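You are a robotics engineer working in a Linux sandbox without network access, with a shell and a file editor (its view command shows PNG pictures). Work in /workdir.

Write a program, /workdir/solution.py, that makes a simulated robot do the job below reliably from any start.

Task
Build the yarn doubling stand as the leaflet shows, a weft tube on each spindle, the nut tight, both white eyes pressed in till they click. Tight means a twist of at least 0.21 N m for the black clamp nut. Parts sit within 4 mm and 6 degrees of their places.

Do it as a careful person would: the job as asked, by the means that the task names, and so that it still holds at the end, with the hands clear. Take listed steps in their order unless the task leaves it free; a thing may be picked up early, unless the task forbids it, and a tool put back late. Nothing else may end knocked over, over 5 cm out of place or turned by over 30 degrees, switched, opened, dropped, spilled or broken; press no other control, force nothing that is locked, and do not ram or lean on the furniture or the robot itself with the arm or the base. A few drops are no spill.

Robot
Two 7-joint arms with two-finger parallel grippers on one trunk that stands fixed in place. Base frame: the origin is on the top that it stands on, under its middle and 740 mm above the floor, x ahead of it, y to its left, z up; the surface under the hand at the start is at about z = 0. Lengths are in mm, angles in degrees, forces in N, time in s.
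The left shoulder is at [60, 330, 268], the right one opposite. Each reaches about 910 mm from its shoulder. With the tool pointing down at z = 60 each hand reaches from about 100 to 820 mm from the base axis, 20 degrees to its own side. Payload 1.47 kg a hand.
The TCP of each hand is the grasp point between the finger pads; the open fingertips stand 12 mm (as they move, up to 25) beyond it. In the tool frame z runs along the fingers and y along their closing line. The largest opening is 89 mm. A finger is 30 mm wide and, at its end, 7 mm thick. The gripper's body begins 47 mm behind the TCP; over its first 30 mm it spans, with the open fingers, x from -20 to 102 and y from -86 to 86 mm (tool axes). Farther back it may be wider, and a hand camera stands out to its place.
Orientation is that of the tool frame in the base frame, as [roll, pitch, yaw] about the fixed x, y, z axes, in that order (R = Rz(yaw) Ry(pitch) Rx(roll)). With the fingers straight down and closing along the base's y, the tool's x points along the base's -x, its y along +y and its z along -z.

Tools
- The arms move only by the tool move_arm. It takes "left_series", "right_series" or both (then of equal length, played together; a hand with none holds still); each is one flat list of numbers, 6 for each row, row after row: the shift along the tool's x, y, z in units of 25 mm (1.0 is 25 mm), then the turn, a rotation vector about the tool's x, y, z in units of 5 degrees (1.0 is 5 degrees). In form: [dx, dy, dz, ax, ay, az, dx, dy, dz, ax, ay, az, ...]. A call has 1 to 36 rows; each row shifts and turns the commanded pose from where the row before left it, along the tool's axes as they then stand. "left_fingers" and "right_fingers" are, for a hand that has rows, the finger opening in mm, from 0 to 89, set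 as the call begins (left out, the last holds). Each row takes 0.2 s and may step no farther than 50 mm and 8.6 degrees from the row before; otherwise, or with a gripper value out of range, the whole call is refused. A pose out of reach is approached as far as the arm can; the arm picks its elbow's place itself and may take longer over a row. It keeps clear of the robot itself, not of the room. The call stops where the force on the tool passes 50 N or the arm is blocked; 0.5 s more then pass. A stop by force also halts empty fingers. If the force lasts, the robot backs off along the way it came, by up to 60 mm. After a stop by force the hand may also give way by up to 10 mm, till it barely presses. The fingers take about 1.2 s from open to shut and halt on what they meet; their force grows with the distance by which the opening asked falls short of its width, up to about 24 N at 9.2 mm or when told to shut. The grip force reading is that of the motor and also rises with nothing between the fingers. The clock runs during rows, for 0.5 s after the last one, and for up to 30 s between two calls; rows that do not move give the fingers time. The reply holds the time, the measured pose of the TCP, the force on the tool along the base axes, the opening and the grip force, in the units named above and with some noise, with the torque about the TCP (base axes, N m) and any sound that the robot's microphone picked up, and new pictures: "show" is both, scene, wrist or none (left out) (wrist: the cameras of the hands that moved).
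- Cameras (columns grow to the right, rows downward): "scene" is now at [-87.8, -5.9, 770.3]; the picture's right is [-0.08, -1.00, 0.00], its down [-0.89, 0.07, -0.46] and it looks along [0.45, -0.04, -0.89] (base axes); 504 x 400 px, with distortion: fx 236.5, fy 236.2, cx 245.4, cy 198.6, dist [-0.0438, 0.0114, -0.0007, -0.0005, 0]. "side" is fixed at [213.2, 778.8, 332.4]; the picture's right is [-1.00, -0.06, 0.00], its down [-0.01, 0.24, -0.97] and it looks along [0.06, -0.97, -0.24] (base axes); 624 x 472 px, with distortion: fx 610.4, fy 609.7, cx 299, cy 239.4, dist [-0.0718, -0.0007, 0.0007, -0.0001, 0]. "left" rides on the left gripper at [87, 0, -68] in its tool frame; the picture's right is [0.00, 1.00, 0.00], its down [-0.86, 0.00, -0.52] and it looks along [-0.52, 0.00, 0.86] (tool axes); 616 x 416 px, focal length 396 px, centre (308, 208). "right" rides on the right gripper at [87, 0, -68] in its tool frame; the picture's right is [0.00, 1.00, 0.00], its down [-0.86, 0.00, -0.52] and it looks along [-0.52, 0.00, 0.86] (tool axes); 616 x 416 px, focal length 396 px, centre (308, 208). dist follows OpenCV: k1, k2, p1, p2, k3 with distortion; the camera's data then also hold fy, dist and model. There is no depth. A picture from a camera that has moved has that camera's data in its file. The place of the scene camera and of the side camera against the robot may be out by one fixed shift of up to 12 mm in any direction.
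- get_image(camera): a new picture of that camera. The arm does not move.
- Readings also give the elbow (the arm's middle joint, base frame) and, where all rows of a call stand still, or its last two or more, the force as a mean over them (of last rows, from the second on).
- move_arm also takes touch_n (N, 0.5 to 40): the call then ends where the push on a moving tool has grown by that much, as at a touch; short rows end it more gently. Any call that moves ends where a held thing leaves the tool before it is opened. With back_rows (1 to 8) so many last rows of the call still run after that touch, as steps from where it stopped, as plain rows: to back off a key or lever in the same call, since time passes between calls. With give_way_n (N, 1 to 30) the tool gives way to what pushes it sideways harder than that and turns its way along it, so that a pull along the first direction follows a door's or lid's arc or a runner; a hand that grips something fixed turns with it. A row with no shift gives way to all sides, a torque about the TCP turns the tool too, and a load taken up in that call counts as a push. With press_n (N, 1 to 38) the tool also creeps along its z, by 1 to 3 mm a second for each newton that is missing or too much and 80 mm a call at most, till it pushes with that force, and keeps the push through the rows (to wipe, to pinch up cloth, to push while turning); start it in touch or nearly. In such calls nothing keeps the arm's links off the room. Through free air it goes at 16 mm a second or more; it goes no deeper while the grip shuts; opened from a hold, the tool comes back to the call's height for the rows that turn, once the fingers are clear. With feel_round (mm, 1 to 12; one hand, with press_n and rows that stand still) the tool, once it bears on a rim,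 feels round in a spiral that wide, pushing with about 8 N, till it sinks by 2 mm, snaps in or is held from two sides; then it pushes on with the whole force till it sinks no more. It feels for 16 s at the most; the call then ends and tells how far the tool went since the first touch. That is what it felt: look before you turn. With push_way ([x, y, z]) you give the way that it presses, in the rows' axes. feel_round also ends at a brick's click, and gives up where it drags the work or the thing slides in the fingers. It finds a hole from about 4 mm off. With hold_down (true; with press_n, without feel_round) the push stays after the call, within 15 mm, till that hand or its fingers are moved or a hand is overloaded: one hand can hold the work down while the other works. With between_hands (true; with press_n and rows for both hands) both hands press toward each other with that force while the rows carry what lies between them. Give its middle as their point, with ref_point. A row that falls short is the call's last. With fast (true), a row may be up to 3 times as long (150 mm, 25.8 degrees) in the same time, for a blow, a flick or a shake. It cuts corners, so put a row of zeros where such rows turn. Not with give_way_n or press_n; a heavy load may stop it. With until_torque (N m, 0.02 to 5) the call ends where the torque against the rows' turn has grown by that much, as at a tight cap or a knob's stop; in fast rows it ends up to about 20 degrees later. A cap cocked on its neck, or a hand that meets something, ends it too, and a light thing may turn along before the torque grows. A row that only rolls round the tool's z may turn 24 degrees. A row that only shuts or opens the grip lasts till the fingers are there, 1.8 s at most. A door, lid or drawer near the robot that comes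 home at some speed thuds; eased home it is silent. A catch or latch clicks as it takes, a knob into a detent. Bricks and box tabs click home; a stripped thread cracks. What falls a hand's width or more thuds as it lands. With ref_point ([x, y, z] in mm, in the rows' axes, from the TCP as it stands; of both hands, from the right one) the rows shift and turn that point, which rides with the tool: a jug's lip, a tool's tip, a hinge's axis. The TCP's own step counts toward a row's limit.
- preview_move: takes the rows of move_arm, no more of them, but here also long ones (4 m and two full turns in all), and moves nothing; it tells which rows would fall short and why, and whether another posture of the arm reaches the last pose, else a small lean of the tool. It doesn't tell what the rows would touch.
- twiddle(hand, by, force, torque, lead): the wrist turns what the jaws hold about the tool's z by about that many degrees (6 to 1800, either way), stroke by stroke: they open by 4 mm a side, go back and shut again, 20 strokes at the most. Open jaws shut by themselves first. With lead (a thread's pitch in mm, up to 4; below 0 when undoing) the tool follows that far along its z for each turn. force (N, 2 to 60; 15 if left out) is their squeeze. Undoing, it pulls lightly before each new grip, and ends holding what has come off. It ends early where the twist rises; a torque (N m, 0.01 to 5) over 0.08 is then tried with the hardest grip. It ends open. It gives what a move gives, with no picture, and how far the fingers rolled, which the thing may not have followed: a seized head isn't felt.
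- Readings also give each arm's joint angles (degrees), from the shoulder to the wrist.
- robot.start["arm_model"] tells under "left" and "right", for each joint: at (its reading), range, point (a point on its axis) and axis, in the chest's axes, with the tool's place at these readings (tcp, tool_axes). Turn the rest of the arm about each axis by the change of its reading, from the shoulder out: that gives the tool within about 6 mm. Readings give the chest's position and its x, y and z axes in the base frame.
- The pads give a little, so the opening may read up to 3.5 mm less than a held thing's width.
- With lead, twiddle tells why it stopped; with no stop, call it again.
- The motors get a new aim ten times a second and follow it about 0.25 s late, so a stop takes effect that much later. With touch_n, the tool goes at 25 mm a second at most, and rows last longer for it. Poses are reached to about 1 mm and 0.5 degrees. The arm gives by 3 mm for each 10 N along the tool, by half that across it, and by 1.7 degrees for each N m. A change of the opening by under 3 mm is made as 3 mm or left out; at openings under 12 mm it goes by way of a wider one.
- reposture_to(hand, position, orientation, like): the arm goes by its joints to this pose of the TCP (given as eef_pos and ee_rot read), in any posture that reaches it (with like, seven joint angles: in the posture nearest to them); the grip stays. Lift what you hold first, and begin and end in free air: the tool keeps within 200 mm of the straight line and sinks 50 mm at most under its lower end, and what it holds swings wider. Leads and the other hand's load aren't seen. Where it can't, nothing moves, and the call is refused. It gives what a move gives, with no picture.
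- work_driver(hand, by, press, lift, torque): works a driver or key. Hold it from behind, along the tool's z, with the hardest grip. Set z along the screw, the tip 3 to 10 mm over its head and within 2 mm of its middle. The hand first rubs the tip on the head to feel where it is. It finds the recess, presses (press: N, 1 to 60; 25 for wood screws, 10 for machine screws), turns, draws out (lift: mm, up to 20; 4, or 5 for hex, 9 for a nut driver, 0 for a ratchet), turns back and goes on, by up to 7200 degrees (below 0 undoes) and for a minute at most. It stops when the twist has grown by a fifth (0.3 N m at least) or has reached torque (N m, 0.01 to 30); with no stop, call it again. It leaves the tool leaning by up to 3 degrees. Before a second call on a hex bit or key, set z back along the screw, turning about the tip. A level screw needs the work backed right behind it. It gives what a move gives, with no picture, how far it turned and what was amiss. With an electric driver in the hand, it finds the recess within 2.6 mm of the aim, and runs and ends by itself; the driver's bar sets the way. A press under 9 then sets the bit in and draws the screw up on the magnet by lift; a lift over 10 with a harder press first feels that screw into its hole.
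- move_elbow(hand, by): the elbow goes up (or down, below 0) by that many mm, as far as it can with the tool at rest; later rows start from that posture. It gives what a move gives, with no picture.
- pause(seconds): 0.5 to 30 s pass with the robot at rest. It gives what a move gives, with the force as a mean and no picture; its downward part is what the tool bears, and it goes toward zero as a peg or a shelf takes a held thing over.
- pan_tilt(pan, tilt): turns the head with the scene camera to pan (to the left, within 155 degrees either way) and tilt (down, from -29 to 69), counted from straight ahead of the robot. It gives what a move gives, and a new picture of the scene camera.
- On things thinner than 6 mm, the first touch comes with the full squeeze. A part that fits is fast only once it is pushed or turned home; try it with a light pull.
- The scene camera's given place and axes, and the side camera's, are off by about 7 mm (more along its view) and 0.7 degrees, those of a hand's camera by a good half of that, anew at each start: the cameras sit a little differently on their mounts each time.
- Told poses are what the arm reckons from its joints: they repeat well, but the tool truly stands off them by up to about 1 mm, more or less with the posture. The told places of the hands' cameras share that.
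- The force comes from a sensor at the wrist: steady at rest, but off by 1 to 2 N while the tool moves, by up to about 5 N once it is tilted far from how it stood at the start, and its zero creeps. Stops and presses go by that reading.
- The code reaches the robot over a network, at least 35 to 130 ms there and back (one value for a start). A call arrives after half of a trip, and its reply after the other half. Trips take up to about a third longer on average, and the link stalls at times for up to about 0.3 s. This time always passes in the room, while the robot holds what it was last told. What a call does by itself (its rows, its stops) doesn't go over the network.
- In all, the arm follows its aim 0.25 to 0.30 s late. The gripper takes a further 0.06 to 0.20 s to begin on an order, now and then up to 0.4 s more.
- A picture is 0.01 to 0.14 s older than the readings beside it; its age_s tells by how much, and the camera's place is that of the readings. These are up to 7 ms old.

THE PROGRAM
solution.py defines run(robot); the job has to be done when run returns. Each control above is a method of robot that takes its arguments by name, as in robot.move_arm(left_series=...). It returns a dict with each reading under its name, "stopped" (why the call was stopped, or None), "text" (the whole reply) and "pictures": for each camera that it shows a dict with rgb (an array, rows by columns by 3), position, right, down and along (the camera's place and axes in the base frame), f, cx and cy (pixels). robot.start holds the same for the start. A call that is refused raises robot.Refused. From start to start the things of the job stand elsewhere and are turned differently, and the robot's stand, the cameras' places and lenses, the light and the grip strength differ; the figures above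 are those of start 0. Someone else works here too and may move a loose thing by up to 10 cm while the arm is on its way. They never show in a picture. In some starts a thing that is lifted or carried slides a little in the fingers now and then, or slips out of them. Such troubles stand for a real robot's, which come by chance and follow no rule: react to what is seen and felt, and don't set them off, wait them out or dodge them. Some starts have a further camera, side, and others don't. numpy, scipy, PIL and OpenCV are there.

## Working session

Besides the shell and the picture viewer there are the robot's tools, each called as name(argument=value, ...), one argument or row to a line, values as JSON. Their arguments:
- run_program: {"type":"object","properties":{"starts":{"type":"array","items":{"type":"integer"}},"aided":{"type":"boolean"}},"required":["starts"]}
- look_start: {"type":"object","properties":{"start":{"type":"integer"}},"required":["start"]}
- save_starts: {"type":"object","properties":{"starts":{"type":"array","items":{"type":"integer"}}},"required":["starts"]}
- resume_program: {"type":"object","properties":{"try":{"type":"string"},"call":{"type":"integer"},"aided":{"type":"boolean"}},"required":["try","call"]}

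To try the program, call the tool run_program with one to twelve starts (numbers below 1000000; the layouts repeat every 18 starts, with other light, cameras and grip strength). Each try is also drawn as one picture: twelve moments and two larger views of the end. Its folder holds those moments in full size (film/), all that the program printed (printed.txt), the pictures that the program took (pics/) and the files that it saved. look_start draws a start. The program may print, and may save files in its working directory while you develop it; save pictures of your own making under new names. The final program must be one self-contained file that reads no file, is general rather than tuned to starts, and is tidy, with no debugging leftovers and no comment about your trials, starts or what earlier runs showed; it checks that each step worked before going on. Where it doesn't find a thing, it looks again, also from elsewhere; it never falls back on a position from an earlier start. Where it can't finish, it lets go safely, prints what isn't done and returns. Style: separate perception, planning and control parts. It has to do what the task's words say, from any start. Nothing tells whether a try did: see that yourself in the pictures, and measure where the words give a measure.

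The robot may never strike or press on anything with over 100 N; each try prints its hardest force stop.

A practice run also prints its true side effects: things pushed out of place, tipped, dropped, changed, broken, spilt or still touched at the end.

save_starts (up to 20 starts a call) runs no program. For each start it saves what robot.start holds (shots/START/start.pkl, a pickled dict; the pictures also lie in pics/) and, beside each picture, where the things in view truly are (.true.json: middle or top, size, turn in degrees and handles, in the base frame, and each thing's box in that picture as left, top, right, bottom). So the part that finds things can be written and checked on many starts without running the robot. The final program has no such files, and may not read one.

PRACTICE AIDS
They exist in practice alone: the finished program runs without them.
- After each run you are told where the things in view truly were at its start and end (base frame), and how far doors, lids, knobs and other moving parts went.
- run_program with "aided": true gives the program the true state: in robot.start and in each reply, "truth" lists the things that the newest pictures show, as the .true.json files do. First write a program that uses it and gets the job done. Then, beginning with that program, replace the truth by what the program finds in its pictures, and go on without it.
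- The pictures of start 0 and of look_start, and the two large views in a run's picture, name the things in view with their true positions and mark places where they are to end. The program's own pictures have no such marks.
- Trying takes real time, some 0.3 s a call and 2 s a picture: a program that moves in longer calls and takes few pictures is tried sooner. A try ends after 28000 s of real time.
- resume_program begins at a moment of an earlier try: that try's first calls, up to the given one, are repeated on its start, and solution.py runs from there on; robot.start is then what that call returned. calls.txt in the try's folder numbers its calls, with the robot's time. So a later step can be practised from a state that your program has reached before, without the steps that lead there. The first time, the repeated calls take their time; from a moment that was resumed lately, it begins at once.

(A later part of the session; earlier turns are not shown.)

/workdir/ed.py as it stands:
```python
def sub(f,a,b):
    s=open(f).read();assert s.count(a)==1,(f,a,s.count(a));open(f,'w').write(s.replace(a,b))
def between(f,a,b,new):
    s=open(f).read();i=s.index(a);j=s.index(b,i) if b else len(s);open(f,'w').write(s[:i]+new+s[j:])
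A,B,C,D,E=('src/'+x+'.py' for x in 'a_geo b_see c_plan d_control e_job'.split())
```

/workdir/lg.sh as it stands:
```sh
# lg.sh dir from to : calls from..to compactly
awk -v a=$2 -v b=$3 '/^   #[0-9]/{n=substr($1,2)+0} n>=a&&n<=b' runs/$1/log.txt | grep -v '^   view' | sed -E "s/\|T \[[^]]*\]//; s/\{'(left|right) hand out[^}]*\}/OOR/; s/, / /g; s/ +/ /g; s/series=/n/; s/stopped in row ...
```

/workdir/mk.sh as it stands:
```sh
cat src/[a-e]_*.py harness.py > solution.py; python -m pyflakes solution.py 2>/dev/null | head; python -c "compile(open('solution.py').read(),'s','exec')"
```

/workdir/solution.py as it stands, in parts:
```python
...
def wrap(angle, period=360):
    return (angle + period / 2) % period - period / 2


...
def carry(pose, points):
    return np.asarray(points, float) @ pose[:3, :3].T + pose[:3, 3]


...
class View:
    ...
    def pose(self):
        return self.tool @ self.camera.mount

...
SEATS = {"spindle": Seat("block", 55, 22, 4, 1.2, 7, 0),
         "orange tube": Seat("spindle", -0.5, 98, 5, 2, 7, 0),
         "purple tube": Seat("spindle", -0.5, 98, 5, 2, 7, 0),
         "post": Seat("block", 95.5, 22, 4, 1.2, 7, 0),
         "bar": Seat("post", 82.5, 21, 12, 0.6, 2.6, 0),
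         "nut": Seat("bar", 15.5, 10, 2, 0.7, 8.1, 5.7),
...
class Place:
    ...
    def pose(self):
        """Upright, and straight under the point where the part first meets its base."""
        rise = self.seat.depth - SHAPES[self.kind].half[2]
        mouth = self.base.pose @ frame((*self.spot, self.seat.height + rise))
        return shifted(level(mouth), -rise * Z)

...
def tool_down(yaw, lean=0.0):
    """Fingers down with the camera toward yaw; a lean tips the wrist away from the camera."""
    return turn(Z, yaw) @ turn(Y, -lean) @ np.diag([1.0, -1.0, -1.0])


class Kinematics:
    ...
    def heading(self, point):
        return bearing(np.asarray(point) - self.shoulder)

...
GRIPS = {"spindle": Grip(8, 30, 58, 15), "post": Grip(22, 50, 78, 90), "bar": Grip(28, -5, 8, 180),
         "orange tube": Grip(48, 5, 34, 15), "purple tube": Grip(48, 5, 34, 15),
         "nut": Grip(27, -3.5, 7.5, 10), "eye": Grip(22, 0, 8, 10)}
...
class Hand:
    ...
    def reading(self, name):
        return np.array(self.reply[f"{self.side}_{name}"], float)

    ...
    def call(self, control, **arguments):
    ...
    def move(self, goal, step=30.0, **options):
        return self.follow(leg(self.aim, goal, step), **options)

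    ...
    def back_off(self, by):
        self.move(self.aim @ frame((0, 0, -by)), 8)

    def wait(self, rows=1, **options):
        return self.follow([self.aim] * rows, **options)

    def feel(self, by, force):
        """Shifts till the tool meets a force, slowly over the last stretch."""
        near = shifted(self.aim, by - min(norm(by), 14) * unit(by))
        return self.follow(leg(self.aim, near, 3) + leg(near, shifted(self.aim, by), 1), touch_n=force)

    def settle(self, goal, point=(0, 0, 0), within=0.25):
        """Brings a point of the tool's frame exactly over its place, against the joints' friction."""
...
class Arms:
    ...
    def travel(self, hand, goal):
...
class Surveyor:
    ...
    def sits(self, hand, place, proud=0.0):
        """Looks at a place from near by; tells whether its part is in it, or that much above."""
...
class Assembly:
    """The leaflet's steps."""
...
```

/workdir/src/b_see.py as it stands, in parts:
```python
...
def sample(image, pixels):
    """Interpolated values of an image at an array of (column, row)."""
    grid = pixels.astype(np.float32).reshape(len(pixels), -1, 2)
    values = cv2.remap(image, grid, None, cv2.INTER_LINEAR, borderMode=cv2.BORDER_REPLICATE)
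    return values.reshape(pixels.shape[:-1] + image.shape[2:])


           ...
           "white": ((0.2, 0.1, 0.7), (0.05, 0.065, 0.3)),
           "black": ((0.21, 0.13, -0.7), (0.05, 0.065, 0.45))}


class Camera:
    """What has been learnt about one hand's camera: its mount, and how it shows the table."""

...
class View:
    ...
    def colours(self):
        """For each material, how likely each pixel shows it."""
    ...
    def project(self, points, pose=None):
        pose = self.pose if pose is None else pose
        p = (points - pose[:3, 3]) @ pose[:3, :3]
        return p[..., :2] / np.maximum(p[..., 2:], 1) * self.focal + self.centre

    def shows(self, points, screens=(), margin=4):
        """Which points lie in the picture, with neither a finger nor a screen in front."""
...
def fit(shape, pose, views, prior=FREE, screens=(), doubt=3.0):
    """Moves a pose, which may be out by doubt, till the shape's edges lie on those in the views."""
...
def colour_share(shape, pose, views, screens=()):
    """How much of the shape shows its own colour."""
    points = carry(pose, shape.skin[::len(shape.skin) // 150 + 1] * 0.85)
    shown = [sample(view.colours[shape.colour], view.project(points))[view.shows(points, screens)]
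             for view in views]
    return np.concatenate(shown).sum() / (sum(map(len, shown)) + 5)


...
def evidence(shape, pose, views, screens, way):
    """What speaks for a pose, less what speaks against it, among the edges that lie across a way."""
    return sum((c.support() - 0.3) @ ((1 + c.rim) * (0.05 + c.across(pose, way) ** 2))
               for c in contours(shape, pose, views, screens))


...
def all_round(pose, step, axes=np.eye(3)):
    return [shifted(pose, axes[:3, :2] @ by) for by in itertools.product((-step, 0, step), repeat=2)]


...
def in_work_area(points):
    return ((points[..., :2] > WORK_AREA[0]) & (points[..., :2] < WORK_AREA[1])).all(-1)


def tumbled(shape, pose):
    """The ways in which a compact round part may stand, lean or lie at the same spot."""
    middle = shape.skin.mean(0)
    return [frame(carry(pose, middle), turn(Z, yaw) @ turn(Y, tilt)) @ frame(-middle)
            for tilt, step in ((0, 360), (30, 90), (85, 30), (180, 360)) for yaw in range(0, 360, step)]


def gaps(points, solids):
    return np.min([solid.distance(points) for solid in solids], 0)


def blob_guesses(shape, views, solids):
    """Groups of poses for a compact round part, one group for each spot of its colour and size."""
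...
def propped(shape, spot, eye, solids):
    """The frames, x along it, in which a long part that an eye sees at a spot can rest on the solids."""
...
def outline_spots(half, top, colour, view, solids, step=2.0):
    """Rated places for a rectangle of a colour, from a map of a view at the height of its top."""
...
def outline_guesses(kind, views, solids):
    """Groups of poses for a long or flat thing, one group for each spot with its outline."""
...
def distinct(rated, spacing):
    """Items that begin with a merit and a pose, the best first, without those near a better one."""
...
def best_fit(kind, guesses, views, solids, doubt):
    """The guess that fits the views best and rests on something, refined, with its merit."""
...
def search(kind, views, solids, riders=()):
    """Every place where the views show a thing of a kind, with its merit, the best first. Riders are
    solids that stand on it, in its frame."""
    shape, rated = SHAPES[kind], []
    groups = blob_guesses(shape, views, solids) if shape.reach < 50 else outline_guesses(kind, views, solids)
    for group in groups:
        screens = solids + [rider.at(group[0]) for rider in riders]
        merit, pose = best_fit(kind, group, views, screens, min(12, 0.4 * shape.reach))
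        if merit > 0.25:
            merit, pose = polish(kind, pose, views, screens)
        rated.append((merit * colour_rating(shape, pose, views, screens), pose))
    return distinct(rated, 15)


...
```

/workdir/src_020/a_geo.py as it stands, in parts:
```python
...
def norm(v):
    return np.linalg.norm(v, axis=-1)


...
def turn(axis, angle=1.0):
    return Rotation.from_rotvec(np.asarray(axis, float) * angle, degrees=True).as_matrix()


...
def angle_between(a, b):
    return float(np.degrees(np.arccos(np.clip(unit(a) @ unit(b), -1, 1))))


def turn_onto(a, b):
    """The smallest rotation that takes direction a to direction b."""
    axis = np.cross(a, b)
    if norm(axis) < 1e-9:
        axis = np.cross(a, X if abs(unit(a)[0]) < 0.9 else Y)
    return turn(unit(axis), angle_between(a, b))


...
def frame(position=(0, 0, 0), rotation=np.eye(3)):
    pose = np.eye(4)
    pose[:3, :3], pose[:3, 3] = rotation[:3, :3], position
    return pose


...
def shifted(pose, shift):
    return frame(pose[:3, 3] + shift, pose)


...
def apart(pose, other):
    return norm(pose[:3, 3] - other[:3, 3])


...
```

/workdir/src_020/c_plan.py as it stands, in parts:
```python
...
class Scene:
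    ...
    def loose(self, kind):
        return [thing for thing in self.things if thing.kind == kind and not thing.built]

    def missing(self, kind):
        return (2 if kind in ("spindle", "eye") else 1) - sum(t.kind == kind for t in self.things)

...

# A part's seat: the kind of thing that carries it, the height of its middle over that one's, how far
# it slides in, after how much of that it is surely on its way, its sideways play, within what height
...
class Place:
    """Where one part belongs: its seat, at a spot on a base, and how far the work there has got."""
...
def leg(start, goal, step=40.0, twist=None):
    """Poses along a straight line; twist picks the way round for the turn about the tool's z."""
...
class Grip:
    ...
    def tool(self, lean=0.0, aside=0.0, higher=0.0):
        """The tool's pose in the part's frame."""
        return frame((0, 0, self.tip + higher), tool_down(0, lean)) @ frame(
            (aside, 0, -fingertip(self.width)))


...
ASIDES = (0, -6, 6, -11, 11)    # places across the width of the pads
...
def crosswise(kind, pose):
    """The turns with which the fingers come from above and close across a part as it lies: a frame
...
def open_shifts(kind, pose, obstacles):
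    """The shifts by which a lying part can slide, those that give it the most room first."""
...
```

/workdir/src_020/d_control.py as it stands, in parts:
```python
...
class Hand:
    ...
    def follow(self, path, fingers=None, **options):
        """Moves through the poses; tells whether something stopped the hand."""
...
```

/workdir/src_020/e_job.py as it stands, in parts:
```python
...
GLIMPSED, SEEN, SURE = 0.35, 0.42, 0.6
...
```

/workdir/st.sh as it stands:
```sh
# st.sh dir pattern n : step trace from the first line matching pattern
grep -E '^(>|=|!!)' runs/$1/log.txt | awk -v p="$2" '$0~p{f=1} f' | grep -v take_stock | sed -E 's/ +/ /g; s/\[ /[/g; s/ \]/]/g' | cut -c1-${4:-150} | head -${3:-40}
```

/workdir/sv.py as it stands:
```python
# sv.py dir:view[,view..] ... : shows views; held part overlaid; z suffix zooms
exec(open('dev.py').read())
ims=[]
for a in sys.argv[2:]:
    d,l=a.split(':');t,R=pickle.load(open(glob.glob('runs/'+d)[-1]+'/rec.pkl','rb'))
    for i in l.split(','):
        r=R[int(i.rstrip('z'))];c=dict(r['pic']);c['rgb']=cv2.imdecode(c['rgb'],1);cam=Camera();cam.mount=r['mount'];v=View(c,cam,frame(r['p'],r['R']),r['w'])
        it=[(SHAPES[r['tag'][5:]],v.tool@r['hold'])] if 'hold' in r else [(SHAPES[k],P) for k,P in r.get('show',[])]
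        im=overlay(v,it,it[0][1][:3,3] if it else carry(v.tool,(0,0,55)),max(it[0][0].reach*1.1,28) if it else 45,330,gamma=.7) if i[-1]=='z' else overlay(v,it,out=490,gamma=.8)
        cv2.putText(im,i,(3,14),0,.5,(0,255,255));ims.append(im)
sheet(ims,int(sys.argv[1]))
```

```bash
cd /workdir && cp -r src src_020b && cat > wrap.py <<'EOF'
exec(open('ed.py').read())
F=dict(b=B,c=C,d=D,e=E)
R={
'b:62':'''        red, green, blue = np.moveaxis(light, -1, 0)
        tint = np.dstack([red - green, blue - green, light.mean(-1)])''',
'b:63':'''        table = (tint[..., 0] < -0.07) & (tint[..., 1] < 0)''',
'b:64':'''        if table.mean() > 0.05:''',
'b:65':'''            self.camera.table = np.median(tint[table][::7], 0)''',
'b:159':'''        gleam, beside = self.view.colours["steel"], self.pixels + 3 * self.normal''',
'b:160':'''        return np.maximum(support, 0.6 * (sample(gleam, core) - sample(gleam, beside)))''',
'b:228':'''    alike = ALIKE.get(shape.colour, (shape.colour,))''',
'b:248':'''    """What speaks for a pose, less what speaks against it, among the edges across a way."""''',
'b:256':'''    rated = [(evidence(shape, p, views, screens, way), p) for p in poses]
    return [p for _, p in distinct(rated, 2)[:3]]''',
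'b:276':'''    shifts = itertools.product((-step, 0, step), repeat=2)
    return [shifted(pose, axes[:3, :2] @ shift) for shift in shifts]''',
'b:281':'''    fits = [fit(shape, p, views, prior, screens, doubt) for p in all_round(pose, doubt, axes)]''',
'b:321':'''            for tilt, step in ((0, 360), (30, 90), (85, 30), (180, 360))
            for yaw in range(0, 360, step)]''',
'b:339':'''            sized = (size > 0.3) & (size < 4) & (max(width, height) * scale < 4 * shape.reach)''',
'b:340':'''            ray = ray[in_work_area(ray) & sized & (gap > 2) & (gap < shape.reach + 5)]''',
'b:342':'''                shares = np.array([colour_share(shape, frame(p), views, solids) for p in ray])''',
'b:345':'''    best = distinct(spots, shape.half[0])[:6]
    return [tumbled(shape, pose) for share, pose in best if share > 0.3]''',
'b:354':'''    yaws = {"block": (0,), "weft board": (0, 90, 180, 270)}.get(kind, (0, 180))
    return [turn(Z, yaw) for yaw in yaws]''',
'b:358':'''    """The frames, x along it, in which a long part that an eye sees at a spot can rest."""''',
'b:406':'''        rim = np.maximum(1 - abs(beyond.max(-1)) / step, 0) * np.sign(beyond @ (1, -1))''',
'b:420':'''    spots = [s for view in views for s in outline_spots(half, top, shape.colour, view, solids)]''',
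'b:423':'''            rests = [p @ frame(-shape.half.min() * Z) for p in propped(shape, spot, eye, solids)]''',
'b:454':'''    """The best fit close to a pose, with its merit; edges running past a rod's ends lower that."""''',
'b:474':'''    merit, pose = best_fit(kind, [p for p in guesses if apart(p, pose) < 25], views, solids, 5)''',
'b:487':'''    """Every place where the views show a thing of a kind, with its merit, the best first. Riders''',
'b:488':'''    are solids that stand on it, in its frame."""''',
'b:490':'''    groups = (blob_guesses(shape, views, solids) if shape.reach < 50
              else outline_guesses(kind, views, solids))''',
'b:509':'''    seen = [sample(v.colours["table"], v.project(points)) * v.shows(points) for v in views]''',
'c:46':'''        places = [Place(kind, seat, base, spot) for spot in spots for base in self.loose(seat.base)]''',
'c:62':'''        """Puts the block, with all that is built on it, at a pose, unless it is about there."""''',
'c:73':'''# A part's seat: the kind of thing that carries it, the height of its middle over that one's, how''',
'c:74':'''# far it slides in, after how much of that it is surely on its way, its sideways play, within what''',
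'c:75':'''# height it has surely met the bottom, and how far it may stand proud till screwed or pressed home.''',
'c:153':'''        joints = np.array([heading * mirror, -20, 0, 140, -roll * mirror, 60, 0.0])
        free = [0, 1, 3, 4, 5, 6]''',
'c:250':'''    choices = itertools.product(nearest + np.array((0, 40, 90, 150, 220)), (0, -12, -24, 12, 24),
                                (-135, -90, -45, -20, 20, 45, 90, 135))''',
'c:251':'''    ways = sorted((far + 3 * abs(lean) + 0.6 * abs(abs(side) - 45), far, lean, side + offset)''',
'c:252':'''                  for far, lean, side in choices)''',
'c:297':'''# A way to hold a part: to fit it, to pass it to the other hand, or to move it to a better spot.''',
'c:346':'''    ways = itertools.product(crosswise(kind, pose), ASIDES)
    for (axes, rotation, lean, width, cost), aside in ways:''',
'c:419':'''            crowding = (gaps(around + shift, obstacles) < 0).mean()
            rated.append((crowding + abs(distance - 40) / 2000, shift))''',
'c:430':'''    shifts = open_shifts(kind, pose, obstacles)
    for shift, aside, yaw in itertools.product(shifts, ASIDES, range(0, 360, 90)):''',
'c:451':'''            cost = abs(low[4:] - (0, 60, 0)).sum() + 5 * angle_between(tool[:3, 2], -Z)
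            ways.append((cost, spin))''',
'c:483':'''    """The turns in which to put down a held part: upright if it can stand, flat, or as found."""''',
'd:111':'''        path = leg(self.aim, near, 3) + leg(near, shifted(self.aim, by), 1)
        return self.follow(path, touch_n=force)''',
'd:114':'''        """Brings a point of the tool's frame exactly over its place, against joint friction."""''',
'd:150':'''        axis = hold[:3, 2]
        squared = turn_onto(axis, axis * (1, 0, 1)) if abs(axis[1]) < 0.3 else np.eye(3)''',
'e:19':'''        self.passed_over = []   # finds that a closer look did not bear out, or no hand can take''',
'e:55':'''            new = all(apart(pose, other) > 12 for other in known)
            if merit > GLIMPSED and new and self.scene.missing(kind):''',
'e:148':'''                aside, above, tilt = norm(error[:2]), error[2], norm(error[3:5])
                if aside < 3.5 and above < 2.5 + proud and tilt < 5 + proud:''',
'e:449':'''        middle = self.fitted.get((seat.base, 0), self.scene.block)
        base = self.fitted.get((seat.base, end), middle)''',
}
for k,f in F.items():
    L=open(f).read().split('\n')
    for key,new in R.items():
        if key[0]==k: L[int(key[2:])-1]=new
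    open(f,'w').write('\n'.join(L))
sub(B,'''(0.05, 0.065, 0.45))}
''','''(0.05, 0.065, 0.45))}

# The colours that speak against a thing when they go on beyond its outline, where not its own.
ALIKE = {"white": ("steel",), "steel": ("steel", "purple"), "wood": ()}
''')
EOF
python wrap.py; awk 'length>100{print substr(FILENAME,5,1)":"FNR":"$0}' src/*.py; diff -r src_020b src | grep '^<' | awk 'length<=102'; sh mk.sh; python -m pyflakes --version; python -m pycodestyle --version
```

```text
<         green = (tint[..., 0] < -0.07) & (tint[..., 1] < 0)
<         if green.mean() > 0.05:
<             self.camera.table = np.median(tint[green][::7], 0)
<         gleam = self.view.colours["steel"]
<                       & (max(width, height) * scale < 4 * shape.reach)]
<     solids that stand on it, in its frame."""
< # it has surely met the bottom, and how far it may stand proud till it is screwed or pressed home.
<                   for side in (-135, -90, -45, -20, 20, 45, 90, 135))
python3.13: No module named pyflakes
python3.13: No module named pycodestyle
```

```bash
cd /workdir && cat > lint.py <<'E'
import ast,builtins,sys,re,glob,symtable
s=''.join(open(f).read() for f in sorted(glob.glob('src/[a-e]_*.py')));t=ast.parse(s)
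top=symtable.symtable(s,'s','exec');G={x.get_name() for x in top.get_symbols() if x.is_assigned() or x.is_imported() or x.is_namespace()}
def walk(tb):
    for x in tb.get_symbols():
        if x.is_global() and x.get_name() not in G and not hasattr(builtins,x.get_name()): print('undefined',tb.get_name(),x.get_name())
    for c in tb.get_children(): walk(c)
walk(top)
for n in ast.walk(t):
    if isinstance(n,(ast.FunctionDef,ast.ClassDef)):
        if not n.name.startswith('__') and len(re.findall(r'\b'+n.name+r'\b',s))<2: print('unused def',n.name)
    if isinstance(n,ast.FunctionDef):
        st={x.id for x in ast.walk(n) if isinstance(x,ast.Name) and isinstance(x.ctx,ast.Store)}|{a.arg for a in n.args.args};ld={x.id for x in ast.walk(n) if isinstance(x,ast.Name) and isinstance(x.ctx,ast.Load)}
        if st-ld-{'_','self'}: print('unused',n.name,st-ld-{'_'})
for g in G:
    if len(re.findall(r'\b'+g+r'\b',s))<2: print('unused',g)
at={x.attr for x in ast.walk(t) if isinstance(x,ast.Attribute) and isinstance(x.ctx,ast.Store)}-{x.attr for x in ast.walk(t) if isinstance(x,ast.Attribute) and isinstance(x.ctx,ast.Load)}
print('attrs',at,'long',[i for i,l in enumerate(s.split('\n'),1) if len(l)>100],'lines',s.count('\n'))
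E
python lint.py; cat rs.py; grep twiddle runs/020_start7[27]/log.txt | cut -c1-330; tail -2 runs/020_start72/calls.txt | cut -c1-200
```

```text
unused def run
unused run
attrs set() long [] lines 2092
# rs.py DIR CALL NSTEPS_DONE : appends a resume stub to solution.py (hands must be empty at that call)
import pickle,sys,numpy as np
d,n,k=sys.argv[1],int(sys.argv[2]),int(sys.argv[3]);last=int(sys.argv[4]) if len(sys.argv)>4 else 9
S=pickle.load(open(f'runs/{d}/scenes.pkl','rb'));S=S[max(x for x in S if x<=n)];R=pickle.load(open(f'runs/{d}/rec.pkl','rb'))[1]
M={r['side']:r['mount'].tolist() for r in R}
open('solution.py','a').write(f'''
def _run(robot):
    a=Assembly(robot);sc=a.scene
    sc.things=[Thing(k,np.array(P),b) for k,P,b in {[(k,P.tolist(),b) for k,P,b in S[0]]}]
    sc.block=[t for t in sc.things if t.kind=='block'][0];sc.fixtures=[TABLE]+[Solid(np.array(p),h,r) for p,h,r in {[(p.tolist(),h.tolist(),r) for p,h,r in S[1][1:]]}]
    for h in a.arms.hands: h.camera.mount=np.array({M}[h.side])
    for h in a.arms.hands: m=robot.start['arm_model'][h.side];h.kinematics.tool=frame(robot.start['chest position'],np.array(robot.start['chest axes']).T)@frame(m['tcp'],np.array(m['tool_axes']).T)
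    for t in sc.stand(): a.fitted[t.kind,int(round(carry(inverse(sc.block.pose),t.pose[:3,3])[0]/80))]=t
    a.STEPS=a.STEPS[{k}:{last}]
    def prep(): a.let_go();a.surveyor.overview=[v for h in a.arms.hands for v in a.arms.sweep(h)]
    a.surveyor.prepare=prep;a.build()
''')
runs/020_start72/log.txt:   #322 728.2 l twiddle by=900 lead=1.0 torque=0.32 force=15 [247.9, -115.1, 235.7] F [0.1, 0.1, -0.4] w 41.6  {'fingers rolled': 900.0, 'strokes': 7} |T [-0.03, 0.05, -0.02] [-179.1, -0.8, -66.7] [ 40   2  28 114  -2  64   2]
runs/020_start72/log.txt:   #325 794.0 l twiddle by=900 lead=1.0 torque=0.32 force=15 [249.4, -115.1, 232.5] F [-0.1, -0.1, 0.0] w 41.6  {'fingers rolled': 900.0, 'strokes': 7} |T [0.0, 0.02, -0.01] [-179.9, -0.2, -67.2] [ 36   3  32 114  -2  64   1]
runs/020_start72/log.txt:   #327 832.7 l twiddle by=900 lead=1.0 torque=0.32 force=15 [248.8, -115.4, 230.9] F [0.1, -0.1, -0.3] w 42.0 the twist at the wrist rose to the torque asked for {'fingers rolled': 388.0, 'strokes': 5} |T [0.01, 0.05, 0.0] [-179.7, -0.3, -48.6] [ 35   3  32 114  -2  64  20]
runs/020_start72/log.txt:   #329 848.6 l twiddle by=900 lead=1.0 torque=0.32 force=15 [248.5, -114.8, 230.7] F [0.4, -0.5, -0.1] w 42.0 the twist at the wrist rose to the torque asked for {'fingers rolled': 45.0, 'strokes': 2} |T [0.07, 0.08, -0.01] [179.8, 0.0, -42.1] [ 35   3  32 114  -2  64  26]
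runs/020_start72/log.txt:   #332 862.4 l twiddle by=900 lead=1.0 torque=0.32 force=15 [248.5, -115.0, 230.5] F [0.2, 0.1, -0.1] w 39.2 the twist at the wrist rose to the torque asked for {'fingers rolled': 2.0, 'strokes': 2} |T [-0.02, 0.06, 0.0] [179.8, -0.1, -52.2] [ 35   3  32 114  -2  64  16]
runs/020_start77/log.txt:   #322 724.3 r twiddle by=900 lead=1.0 torque=0.32 force=15 [328.8, 33.3, 237.8] F [-0.4, -0.2, 0.1] w 39.3  {'fingers rolled': 900.0, 'strokes': 7} |T [0.03, -0.05, 0.02] [-179.8, 0.8, 50.3] [ 32  -3  21 119   2  65   2]
runs/020_start77/log.txt:   #324 788.4 r twiddle by=900 lead=1.0 torque=0.32 force=15 [327.5, 32.1, 235.6] F [-0.3, -0.2, 0.0] w 39.3  {'fingers rolled': 900.0, 'strokes': 7} |T [0.05, -0.03, 0.02] [-179.8, -0.4, 50.2] [ 28  -5  25 120   2  63   2]
runs/020_start77/log.txt:   #329 829.2 r twiddle by=900 lead=1.0 torque=0.32 force=15 [328.4, 31.9, 235.0] F [-0.4, -0.2, 0.2] w 39.3 the twist at the wrist rose to the torque asked for {'fingers rolled': 402.0, 'strokes': 5} |T [0.03, -0.06, 0.02] [-179.4, 0.4, 54.7] [ 27  -4  25 120   2  64  -3]
runs/020_start77/log.txt:   #333 844.3 r twiddle by=900 lead=1.0 torque=0.32 force=15 [328.0, 32.6, 234.4] F [-0.4, -0.2, 0.1] w 39.3 the twist at the wrist rose to the torque asked for {'fingers rolled': 1.0, 'strokes': 2} |T [0.04, -0.06, 0.03] [180.0, 0.1, 48.5] [ 27  -4  26 120   2  64   4]
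471 1140.0 s move_arm
472 1144.9 s move_arm
```

```bash
cd /workdir && sh st.sh 020_start77 'install.*nut' 16 170; sh lg.sh 020_start77 312 323 200; python sv.py 4 020_start77:81z,82z,83z,84z; sh mk.sh; python rs.py 020_start77 471 9 9; cat >> solution.py <<'E'
def _build(a):
    nut=a.fitted['nut',0];hand=a.arms.hands[1];g=GRIPS['nut']
    pl=Place('nut',SEATS['nut'],a.fitted['bar',0],(0,0));pl.part=nut;a.surveyor.sits(hand,pl)
    tool=frame(carry(nut.pose,g.tool()[:3,3]),tool_down(hand.kinematics.heading(nut.pose[:3,3])))
    hand.wait(fingers=41);a.arms.travel(hand,shifted(tool,35*Z));hand.feel(-35*Z,3);hand.settle(tool)
    hand.wait(fingers=0);hand.wait(3);t0=hand.reading('ft_torque')[2]
    def yaws(): return [(t['name'].split()[-1],t['yaw']) for t in SPY.truth if t['name'] in('black clamp nut','guide bar')]
    for sgn,lim in((1,.3),(-1,.4)):
        for i in range(22):
            hand.move(hand.aim@frame(rotation=turn(Z,sgn*.7)));hand.wait(3,show='wrist');t=hand.reading('ft_torque')[2]-t0
            print(sgn,'%.1f %.2f'%(hand.reading('ee_rot')[2],t),*[y for _,y in yaws()],end=' | ')
            if t*sgn>lim:break
    hand.wait(fingers=41);hand.back_off(70)
Assembly.build=_build
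E
```

```text
> install #268 nut 0
= inspect #272 v81 True r0.78 nut [424.3 -276. 14.2] tilt 0.5 err [0.3 0. 0.2] tilt 0
> choose_grasp #272
= close_in #281 v82 r0.63 F lean 0 open 14 nut [424. -275.8 14.4] tilt 0.5 err [0. 0.2 0.4] tilt 0
= check_hold #282 v83 [-5. -0.2 21.6] [0.2 0.] r0.22 w27.9 err [-0.1 0.3 0.4] tilt 0
= check_hold #284 v84 [-5.1 -0.2 21.5] [0.4 -0.1] r0.68 w27.9 err [0. 0.1 0.9] tilt 0
> put_down #284
= inspect #294 v86 True r0.79 nut [201.2 -87.2 8.8] tilt 0.1 err [0.2 0.8 0.8] tilt 0
> choose_grasp #294
= close_in #306 v87 r0.75 F lean 0 open 14 nut [201.4 -87.3 8.7] tilt 0.1 err [0.4 0.7 0.7] tilt 1
= check_hold #307 v88 [0.4 -0.2 21.9] [-0.9 -0.1] r0.61 w26.0 err [0.4 0.7 0.6] tilt 1
= check_hold #309 v89 [0.4 -0.2 21.9] [-1. -0.2] r0.69 w26.0 err [0.4 -0. 0.7] tilt 1
= check_hold #311 v90 [0.4 -0.1 21.9] [-0.9 -0.2] r0.70 w26.0 err [0.6 0.4 1.1] tilt 0
= line_up #311 v90 r0.85 bar [327.9 32.5 195.1] tilt 0.1 err [0.9 0.5 0.1] tilt 0
= check_hold #318 v91 [0.3 -0.1 22.] [-1. -0.3] r0.73 w26.0 err [0.6 0.3 0.3] tilt 1
= enter #319 v91 True [0.3 0. 6.7] F[-0.5 -1. 4.]
 #312 648.9 r touch_n=8 n7 [326.4 32.0 246.7] F [-0.3 -0.4 0.1] w 26.0 [-179.7 0.6 49.8] [ 49 -4 4 118 1 66 3]
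 #313 649.7 r n1 [327.7 32.0 246.5] F [-0.3 -0.4 0.1] w 26.0 [-179.7 0.7 49.8] [ 49 -4 4 118 1 66 3]
 #314 650.5 r n1 [327.7 32.1 246.5] F [-0.3 -0.4 0.0] w 26.0 [-179.7 0.7 49.8] [ 49 -4 4 118 1 66 3]
 #315 651.4 r n1 [327.7 32.1 246.5] F [-0.2 -0.3 0.1] w 26.0 [-179.7 0.7 49.8] [ 49 -4 4 118 1 66 3]
 #316 652.2 r n1 [329.0 32.0 246.4] F [-0.4 -0.3 0.0] w 26.0 [-179.7 0.7 49.8] [ 49 -4 4 118 1 66 3]
 #317 653.0 r n1 [327.7 32.1 246.3] F [-0.6 -0.3 0.0] w 26.0 [-179.7 0.7 49.8] [ 49 -4 4 118 1 66 3]
 #318 654.0 r n2 [327.8 32.1 246.3] F [-0.5 -0.4 0.0] w 26.0 [-179.7 0.7 49.8] [ 49 -4 4 118 1 66 3]
= check_hold #318 v91 [ 0.3 -0.1 22. ] [-1. -0.3] r0.73 w26.0 err [0.6 0.3 0.3] tilt 1
 #319 657.7 r touch_n=5 n13 [328.3 32.3 239.3] F [-0.5 -1.0 4.0] w 26.0 [-179.8 0.7 49.8] [ 49 -3 4 119 0 65 3]
= enter #319 v91 True [0.3 0. 6.7] F[-0.5 -1. 4. ]
 #320 659.9 r touch_n=7 n15 [328.1 32.8 239.3] F [-0.1 -0.5 0.8] w 26.0 STOP 8: touch [-179.8 0.6 49.8] [ 49 -3 5 119 0 65 3]
 #321 661.0 r n2 [328.1 32.8 239.3] F [0.0 -0.4 0.5] w 26.0 [-179.8 0.6 49.8] [ 49 -3 4 119 0 65 3]
= check_hold #321 v92 [ 0.3 -0.1 21.9] [-0.4 -0.4] r0.69 w26.0 err [ 0. -0. 0.4] tilt 0
= push_home #321 v92 True [0.1 0.5 6.7] F[ 0. -0.4 0.5]
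> tighten #321 nut
 #322 724.3 r twiddle by=900 lead=1.0 torque=0.32 force=15 [328.8 33.3 237.8] F [-0.4 -0.2 0.1] w 39.3 {'fingers rolled': 900.0 'strokes': 7} [-179.8 0.8 50.3] [ 32 -3 21 119 2 65 2]
 #323 725.3 r touch_n=8 n2 [327.6 32.5 238.3] F [-0.5 -0.2 0.2] w 39.3 [180.0 -0.1 50.2] [ 32 -4 21 120 2 64 2]
```

resume_program(
  try="020_start77",
  call=471,
  aided=true,
)

```text
start 77: the program ran to its end; ended at 1206 s after 86 calls; force stops 0; side effects: none; picture: runs/021_start77/film.png
truly, at the start (base frame, mm): dark oak block middle [328.0, 31.0, 17.0], turned -11.0 degrees; steel spindle middle [385.0, 347.0, 68.0], turned -78.0 degrees; orange weft tube middle [275.0, 347.0, 44.0], turned 101.0 degrees; steel spindle middle [401.0, 269.0, 68.0], turned -78.0 degrees; purple weft tube middle [293.0, 205.0, 44.0], turned -58.0 degrees; square post middle [435.0, -320.0, 109.0], turned -90.0 degrees; guide bar middle [305.0, -193.0, 14.0], turned -10.0 degrees; black clamp nut middle [424.0, -276.0, 14.0], turned 91.0 degrees; white thread eye middle [236.0, -280.0, 10.0], turned -45.0 degrees; white thread eye middle [366.0, -339.0, 16.0], turned -4.0 degrees; doubling stand leaflet middle [606.0, -16.0, 133.0], turned -90.0 degrees; weft board middle [349.0, 299.0, 14.0], turned -78.0 degrees; fittings board middle [360.0, -280.0, 13.0], turned -90.0 degrees
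truly, at the end (base frame, mm): dark oak block middle [328.0, 31.0, 17.0], turned -11.0 degrees; steel spindle middle [249.0, 46.0, 72.0], turned -116.0 degrees; orange weft tube middle [248.0, 47.0, 72.0], turned 68.0 degrees; steel spindle middle [406.0, 16.0, 72.0], turned -86.0 degrees; purple weft tube middle [404.0, 16.0, 72.0], turned -100.0 degrees; square post middle [328.0, 31.0, 113.0], turned -9.0 degrees; guide bar middle [327.0, 32.0, 195.0], turned -9.0 degrees; black clamp nut middle [328.0, 31.0, 210.0], turned 37.0 degrees; white thread eye middle [406.0, 19.0, 203.0], turned -3.0 degrees; white thread eye middle [248.0, 44.0, 203.0], turned 83.0 degrees; weft board middle [349.0, 299.0, 14.0], turned -78.0 degrees; blue towel middle [290.0, 566.0, 26.0], its own corners [[234.0, 480.0, 9.0], [267.0, 535.0, 1.0], [325.0, 650.0, 1.0], [230.0, 530.0, 14.0]], 16% lying open; doubling stand leaflet middle [606.0, -16.0, 133.0], turned -90.0 degrees; fittings board middle [360.0, -281.0, 13.0], turned -90.0 degrees
1 52.7 0.03 -10.0 30.0 | 1 52.2 0.03 -10.0 29.0 | 1 51.5 0.03 -11.0 28.0 | 1 50.8 0.04 -12.0 28.0 | 1 50.2 0.12 -12.0 27.0 | 1 49.5 0.22 -13.0 27.0 | 1 48.9 0.23 -13.0 26.0 | 1 48.2 0.25 -13.0 26.0 | 1 47.6 0.28 -13.0 26.0 | 1 47.0 0.28 -13.0 25.0 | 1 46.3 0.31 -13.0 25.0 | -1 46.5 0.15 -13.0 25.0 | -1 47.0 0.04 -12.0 25.0 | -1 47.7 0.03 -11.0 26.0 | -1 48.5 0.03 -11.0 27.0 | -1 49.2 0.03 -10.0 28.0 | -1 49.7 0.02 -9.0 28.0 | -1 50.2 -0.09 -9.0 29.0 | -1 51.0 -0.12 -9.0 29.0 | -1 51.7 -0.14 -9.0 29.0 | -1 52.4 -0.17 -9.0 30.0 | -1 53.1 -0.15 -9.0 30.0 | -1 53.8 -0.17 -9.0 31.0 | -1 54.5 -0.16 -9.0 31.0 | -1 55.2 -0.17 -9.0 32.0 | -1 55.9 -0.19 -9.0 33.0 | -1 56.6 -0.17 -9.0 33.0 | -1 57.2 -0.19 -9.0 34.0 | -1 57.9 -0.18 -9.0 34.0 | -1 58.6 -0.18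 -9.0 35.0 | -1 59.3 -0.18 -9.0 36.0 | -1 60.0 -0.18 -9.0 36.0 | -1 60.7 -0.16 -9.0 37.0 |
```

View /workdir/pics/a.png

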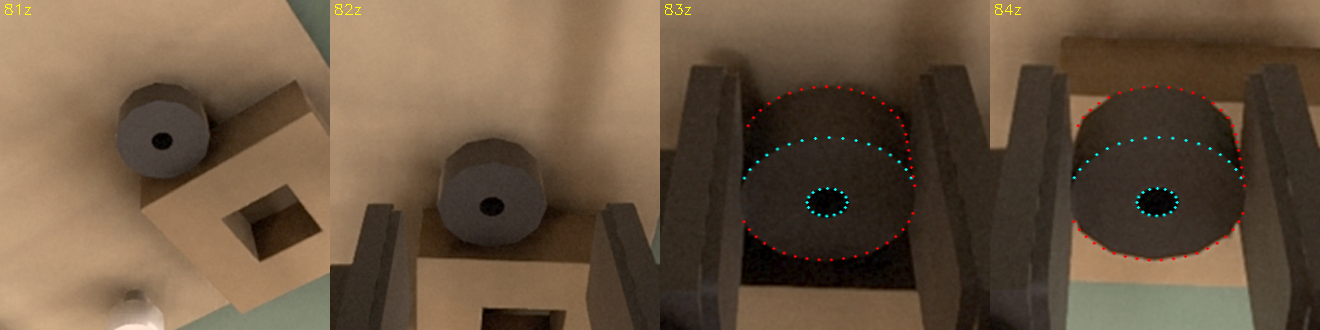

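```bash
cd /workdir && sh mk.sh; python rs.py 020_start77 471 9 9; cat >> solution.py <<'E'
def _build(a):
    nut=a.fitted['nut',0];hand=a.arms.hands[1];g=GRIPS['nut']
    pl=Place('nut',SEATS['nut'],a.fitted['bar',0],(0,0));pl.part=nut;a.surveyor.sits(hand,pl)
    tool=frame(carry(nut.pose,g.tool()[:3,3]),tool_down(hand.kinematics.heading(nut.pose[:3,3])))
    hand.wait(fingers=41);a.arms.travel(hand,shifted(tool,35*Z));hand.feel(-35*Z,3);hand.settle(tool);hand.wait(3);t0=hand.reading('ft_torque')[2]
    hand.wait(fingers=0);hand.wait(3,show='wrist')
    def rel():
        y={t['name']:t['yaw'] for t in SPY.truth};return wrap(y['black clamp nut']-y['guide bar'])
    print('final',rel(),'w',hand.opening)
    for sgn,n in((-1,14),(1,18)):
        print()
        for i in range(n):
            hand.move(hand.aim@frame(rotation=turn(Z,sgn*6)),show='wrist');t=hand.reading('ft_torque')[2]-t0
            print('%.0f: %.0f %.2f'%(hand.reading('ee_rot')[2],rel(),t),hand.reply.get('heard',''),end='| ')
    hand.wait(fingers=41);hand.back_off(70)
Assembly.build=_build
E
```

```text
(no output)
```

resume_program(
  try="020_start77",
  call=471,
  aided=true,
)

```text
start 77: the program ran to its end; ended at 1132 s after 15 calls; force stops 0; side effects: ds knob is still touched; picture: runs/022_start77/film.png
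truly, at the start (base frame, mm): dark oak block middle [328.0, 31.0, 17.0], turned -11.0 degrees; steel spindle middle [385.0, 347.0, 68.0], turned -78.0 degrees; orange weft tube middle [275.0, 347.0, 44.0], turned 101.0 degrees; steel spindle middle [401.0, 269.0, 68.0], turned -78.0 degrees; purple weft tube middle [293.0, 205.0, 44.0], turned -58.0 degrees; square post middle [435.0, -320.0, 109.0], turned -90.0 degrees; guide bar middle [305.0, -193.0, 14.0], turned -10.0 degrees; black clamp nut middle [424.0, -276.0, 14.0], turned 91.0 degrees; white thread eye middle [236.0, -280.0, 10.0], turned -45.0 degrees; white thread eye middle [366.0, -339.0, 16.0], turned -4.0 degrees; doubling stand leaflet middle [606.0, -16.0, 133.0], turned -90.0 degrees; weft board middle [349.0, 299.0, 14.0], turned -78.0 degrees; fittings board middle [360.0, -280.0, 13.0], turned -90.0 degrees
truly, at the end (base frame, mm): dark oak block middle [328.0, 31.0, 17.0], turned -11.0 degrees; steel spindle middle [249.0, 46.0, 72.0], turned -116.0 degrees; orange weft tube middle [248.0, 47.0, 72.0], turned 68.0 degrees; steel spindle middle [406.0, 16.0, 72.0], turned -86.0 degrees; purple weft tube middle [404.0, 16.0, 72.0], turned -100.0 degrees; square post middle [327.0, 31.0, 113.0], turned -9.0 degrees; guide bar middle [327.0, 32.0, 195.0], turned -9.0 degrees; black clamp nut middle [327.0, 31.0, 210.0], turned 30.0 degrees; white thread eye middle [406.0, 19.0, 203.0], turned -3.0 degrees; white thread eye middle [248.0, 44.0, 203.0], turned 83.0 degrees; doubling stand leaflet middle [606.0, -16.0, 133.0], turned -90.0 degrees; weft board middle [349.0, 299.0, 14.0], turned -78.0 degrees; blue towel middle [290.0, 566.0, 26.0], its own corners [[234.0, 480.0, 9.0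], [267.0, 535.0, 1.0], [325.0, 650.0, 1.0], [230.0, 530.0, 14.0]], 16% lying open; fittings board middle [360.0, -281.0, 13.0], turned -90.0 degrees
CRASH     ~~~~~~~^^
  File "solution.py", line 2197, in _build
    print('final',rel(),'w',hand.opening)
                  ~~~^^
  File "solution.py", line 2196, in rel
    y={t['name']:t['yaw'] for t in SPY.truth};return wrap(y['black clamp nut']-y['guide bar'])
                 ~^^^^^^^
KeyError: 'yaw'
```

```bash
cd /workdir && sed -i "s/y={t\['name'\]:t\['yaw'\] for/y={t['name']:t.get('yaw') for/; s/((-1,14),(1,18))/((-1,14),(1,16))/" solution.py && tail -12 solution.py | head -5
```

```text
    hand.wait(fingers=41);a.arms.travel(hand,shifted(tool,35*Z));hand.feel(-35*Z,3);hand.settle(tool);hand.wait(3);t0=hand.reading('ft_torque')[2]
    hand.wait(fingers=0);hand.wait(3,show='wrist')
    def rel():
        y={t['name']:t.get('yaw') for t in SPY.truth};return wrap(y['black clamp nut']-y['guide bar'])
    print('final',rel(),'w',hand.opening)
```

resume_program(
  try="020_start77",
  call=471,
  aided=true,
)

```text
start 77: the program ran to its end; ended at 1165 s after 51 calls; force stops 0; side effects: none; picture: runs/023_start77/film.png
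truly, at the start (base frame, mm): dark oak block middle [328.0, 31.0, 17.0], turned -11.0 degrees; steel spindle middle [385.0, 347.0, 68.0], turned -78.0 degrees; orange weft tube middle [275.0, 347.0, 44.0], turned 101.0 degrees; steel spindle middle [401.0, 269.0, 68.0], turned -78.0 degrees; purple weft tube middle [293.0, 205.0, 44.0], turned -58.0 degrees; square post middle [435.0, -320.0, 109.0], turned -90.0 degrees; guide bar middle [305.0, -193.0, 14.0], turned -10.0 degrees; black clamp nut middle [424.0, -276.0, 14.0], turned 91.0 degrees; white thread eye middle [236.0, -280.0, 10.0], turned -45.0 degrees; white thread eye middle [366.0, -339.0, 16.0], turned -4.0 degrees; doubling stand leaflet middle [606.0, -16.0, 133.0], turned -90.0 degrees; weft board middle [349.0, 299.0, 14.0], turned -78.0 degrees; fittings board middle [360.0, -280.0, 13.0], turned -90.0 degrees
truly, at the end (base frame, mm): dark oak block middle [328.0, 31.0, 17.0], turned -11.0 degrees; steel spindle middle [249.0, 46.0, 72.0], turned -116.0 degrees; orange weft tube middle [248.0, 47.0, 72.0], turned 68.0 degrees; steel spindle middle [406.0, 16.0, 72.0], turned -86.0 degrees; purple weft tube middle [404.0, 16.0, 72.0], turned -100.0 degrees; square post middle [328.0, 32.0, 113.0], turned -12.0 degrees; guide bar middle [327.0, 32.0, 195.0], turned -12.0 degrees; black clamp nut middle [328.0, 32.0, 210.0], turned 25.0 degrees; white thread eye middle [405.0, 15.0, 203.0], turned -6.0 degrees; white thread eye middle [249.0, 49.0, 203.0], turned 80.0 degrees; weft board middle [349.0, 299.0, 14.0], turned -78.0 degrees; blue towel middle [290.0, 566.0, 26.0], its own corners [[234.0, 480.0, 9.0], [267.0, 535.0, 1.0], [325.0, 650.0, 1.0], [230.0, 530.0, 14.0]], 16% lying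 open; doubling stand leaflet middle [606.0, -16.0, 133.0], turned -90.0 degrees; fittings board middle [360.0, -281.0, 13.0], turned -90.0 degrees
final 39.0 w 26.0

59: 44 -0.40 | 65: 50 -0.35 | 71: 56 -0.31 | 77: 62 -0.21 | 83: 68 -0.15 | 89: 74 -0.10 | 95: 80 -0.07 | 101: 87 -0.07 | 108: 93 -0.04 | 113: 98 -0.03 | 119: 104 -0.03 | 125: 111 -0.04 | 131: 117 -0.03 | 137: 123 -0.02 | 
131: 119 0.01 | 126: 114 0.02 | 120: 108 0.00 | 113: 101 0.02 | 108: 96 0.04 | 102: 91 0.06 | 96: 85 0.06 | 90: 79 0.11 | 84: 73 0.14 | 78: 68 0.17 | 72: 62 0.22 | 66: 57 0.33 | 60: 52 0.37 | 54: 46 0.40 | 48: 41 0.47 | 42: 37 0.48 |
```

```bash
cd /workdir && grep -oh "'heard': [^}]*" runs/0{1,2}*/log.txt | sed -E 's/[0-9.]+//g' | cut -c1-110 | sort | uniq -c | sort -rn | head -12; for d in runs/01[3-9]* runs/020*; do echo -n "${d##*start}:"; grep twiddle $d/log.txt | sed -E "s/.* w [0-9.]+ (.*)\{'fingers rolled': ([-0-9]+).*/\2\1/; s/the twist at the wrist rose to the torque asked for/T/" | tr -d ' ' | tr '\n' ',' ; echo -n ' '; done
```

```text
     47 'heard': 'snap'
     20 'heard': 'thud'
      2 'heard': 'thud, thud'
36:900,900,395T,2T, 50: 51: 52: 53:900,900,379T,2T, 55:900,900,405T,1T, 56: 57:900,900,410T,2T, 59:900,900,400T,1T, 60:900,900,398T,1T, 61: 62: 68: 69: 61:900,900,414T,1T, 68:900,900,346T,1T, 69:900,900,404T,2T, 62: 68:900,900,416T,1T, 69:900,900,404T,2T, 71: 71: 71: 62:900,900,373T,2T, 63:900,900,390T,2T, 64: 66: 67:900,900,385T,2T, 70:900,900,383T,2T, 72:900,900,388T,45T,2T, 77:900,900,402T,1T, 78:900,900,383T,28T, 81:900,900,406T,2T, 83:900,900,343T,2T, 84:900,900,383T,2T, 
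```

```bash
cd /workdir && python - <<'E'
s=open('solution.py').read()
a=s.index("    for sgn,n in ((-1,14)");b=s.index("    hand.wait(fingers=41);hand.back_off(70)\nAssembly")
s=s[:a]+'''    print('grip',hand.reading('grip_force'))
    for tq in (.32,.32,.45,.6,.8):
        hand.call("twiddle", hand=hand.side, by=200, lead=1.0, torque=tq, force=15);hand.aim=hand.pose;st=hand.stop,hand.reply['fingers rolled'],hand.reply['strokes'],hand.reply.get('heard')
        hand.wait(1,show='wrist');print(tq,st,rel())
'''+s[b:]
open('solution.py','w').write(s)
E
```

```text
Traceback (most recent call last):
  File "<stdin>", line 2, in <module>
ValueError: substring not found
```

resume_program(
  try="020_start77",
  call=471,
  aided=true,
)

```text
start 77: the program ran to its end; ended at 1165 s after 51 calls; force stops 0; side effects: none; picture: runs/024_start77/film.png
truly, at the start (base frame, mm): dark oak block middle [328.0, 31.0, 17.0], turned -11.0 degrees; steel spindle middle [385.0, 347.0, 68.0], turned -78.0 degrees; orange weft tube middle [275.0, 347.0, 44.0], turned 101.0 degrees; steel spindle middle [401.0, 269.0, 68.0], turned -78.0 degrees; purple weft tube middle [293.0, 205.0, 44.0], turned -58.0 degrees; square post middle [435.0, -320.0, 109.0], turned -90.0 degrees; guide bar middle [305.0, -193.0, 14.0], turned -10.0 degrees; black clamp nut middle [424.0, -276.0, 14.0], turned 91.0 degrees; white thread eye middle [236.0, -280.0, 10.0], turned -45.0 degrees; white thread eye middle [366.0, -339.0, 16.0], turned -4.0 degrees; doubling stand leaflet middle [606.0, -16.0, 133.0], turned -90.0 degrees; weft board middle [349.0, 299.0, 14.0], turned -78.0 degrees; fittings board middle [360.0, -280.0, 13.0], turned -90.0 degrees
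truly, at the end (base frame, mm): dark oak block middle [328.0, 31.0, 17.0], turned -11.0 degrees; steel spindle middle [249.0, 46.0, 72.0], turned -116.0 degrees; orange weft tube middle [248.0, 47.0, 72.0], turned 68.0 degrees; steel spindle middle [406.0, 16.0, 72.0], turned -86.0 degrees; purple weft tube middle [404.0, 16.0, 72.0], turned -100.0 degrees; square post middle [328.0, 32.0, 113.0], turned -12.0 degrees; guide bar middle [327.0, 32.0, 195.0], turned -12.0 degrees; black clamp nut middle [328.0, 32.0, 210.0], turned 25.0 degrees; white thread eye middle [405.0, 15.0, 203.0], turned -6.0 degrees; white thread eye middle [249.0, 49.0, 203.0], turned 80.0 degrees; weft board middle [349.0, 299.0, 14.0], turned -78.0 degrees; blue towel middle [290.0, 566.0, 26.0], its own corners [[234.0, 480.0, 9.0], [267.0, 535.0, 1.0], [325.0, 650.0, 1.0], [230.0, 530.0, 14.0]], 16% lying open; doubling stand leaflet middle [606.0, -16.0, 133.0], turned -90.0 degrees; fittings board middle [360.0, -281.0, 13.0], turned -90.0 degrees
final 39.0 w 26.0

59: 44 -0.40 | 65: 50 -0.35 | 71: 56 -0.25 | 77: 62 -0.20 | 83: 68 -0.16 | 89: 74 -0.10 | 95: 81 -0.06 | 101: 86 -0.04 | 107: 92 -0.03 | 113: 99 -0.02 | 119: 104 -0.03 | 126: 111 -0.01 | 131: 116 0.00 | 137: 123 0.00 | 
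131: 120 0.03 | 126: 114 0.02 | 119: 107 0.04 | 114: 102 0.02 | 108: 96 0.04 | 102: 91 0.04 | 96: 85 0.07 | 90: 79 0.10 | 84: 73 0.18 | 78: 67 0.20 | 72: 62 0.22 | 66: 57 0.30 | 60: 51 0.35 | 54: 46 0.41 | 48: 41 0.51 | 42: 37 0.49 |
```

```bash
cd /workdir && tail -11 solution.py | cut -c1-120; ls -la solution.py
```

```text
    hand.wait(fingers=0);hand.wait(3,show='wrist')
    def rel():
        y={t['name']:t.get('yaw') for t in SPY.truth};return wrap(y['black clamp nut']-y['guide bar'])
    print('final',rel(),'w',hand.opening)
    for sgn,n in((-1,14),(1,16)):
        print()
        for i in range(n):
            hand.move(hand.aim@frame(rotation=turn(Z,sgn*6)),show='wrist');t=hand.reading('ft_torque')[2]-t0
            print('%.0f: %.0f %.2f'%(hand.reading('ee_rot')[2],rel(),t),hand.reply.get('heard',''),end='| ')
    hand.wait(fingers=41);hand.back_off(70)
Assembly.build=_build
-rw-r--r-- 1 agent agent 112071 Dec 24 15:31 solution.py
```

```bash
cd /workdir && python - <<'E'
s=open('solution.py').read()
a=s.index("    for sgn,n in((-1,14)");b=s.index("    hand.wait(fingers=41);hand.back_off(70)\nAssembly")
s=s[:a]+'''    print('grip',hand.reading('grip_force'))
    for tq in (.32,.32,.32,.45,.6):
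        hand.call("twiddle", hand=hand.side, by=200, lead=1.0, torque=tq, force=15);hand.aim=hand.pose;st=hand.stop,hand.reply['fingers rolled'],hand.reply['strokes'],hand.reply.get('heard')
        hand.wait(1,show='wrist');print(tq,st,rel())
'''+s[b:]
open('solution.py','w').write(s)
E
tail -7 solution.py | cut -c1-100
```

```text
    print('final',rel(),'w',hand.opening)
    print('grip',hand.reading('grip_force'))
    for tq in (.32,.32,.32,.45,.6):
        hand.call("twiddle", hand=hand.side, by=200, lead=1.0, torque=tq, force=15);hand.aim=hand.po
        hand.wait(1,show='wrist');print(tq,st,rel())
    hand.wait(fingers=41);hand.back_off(70)
Assembly.build=_build
```

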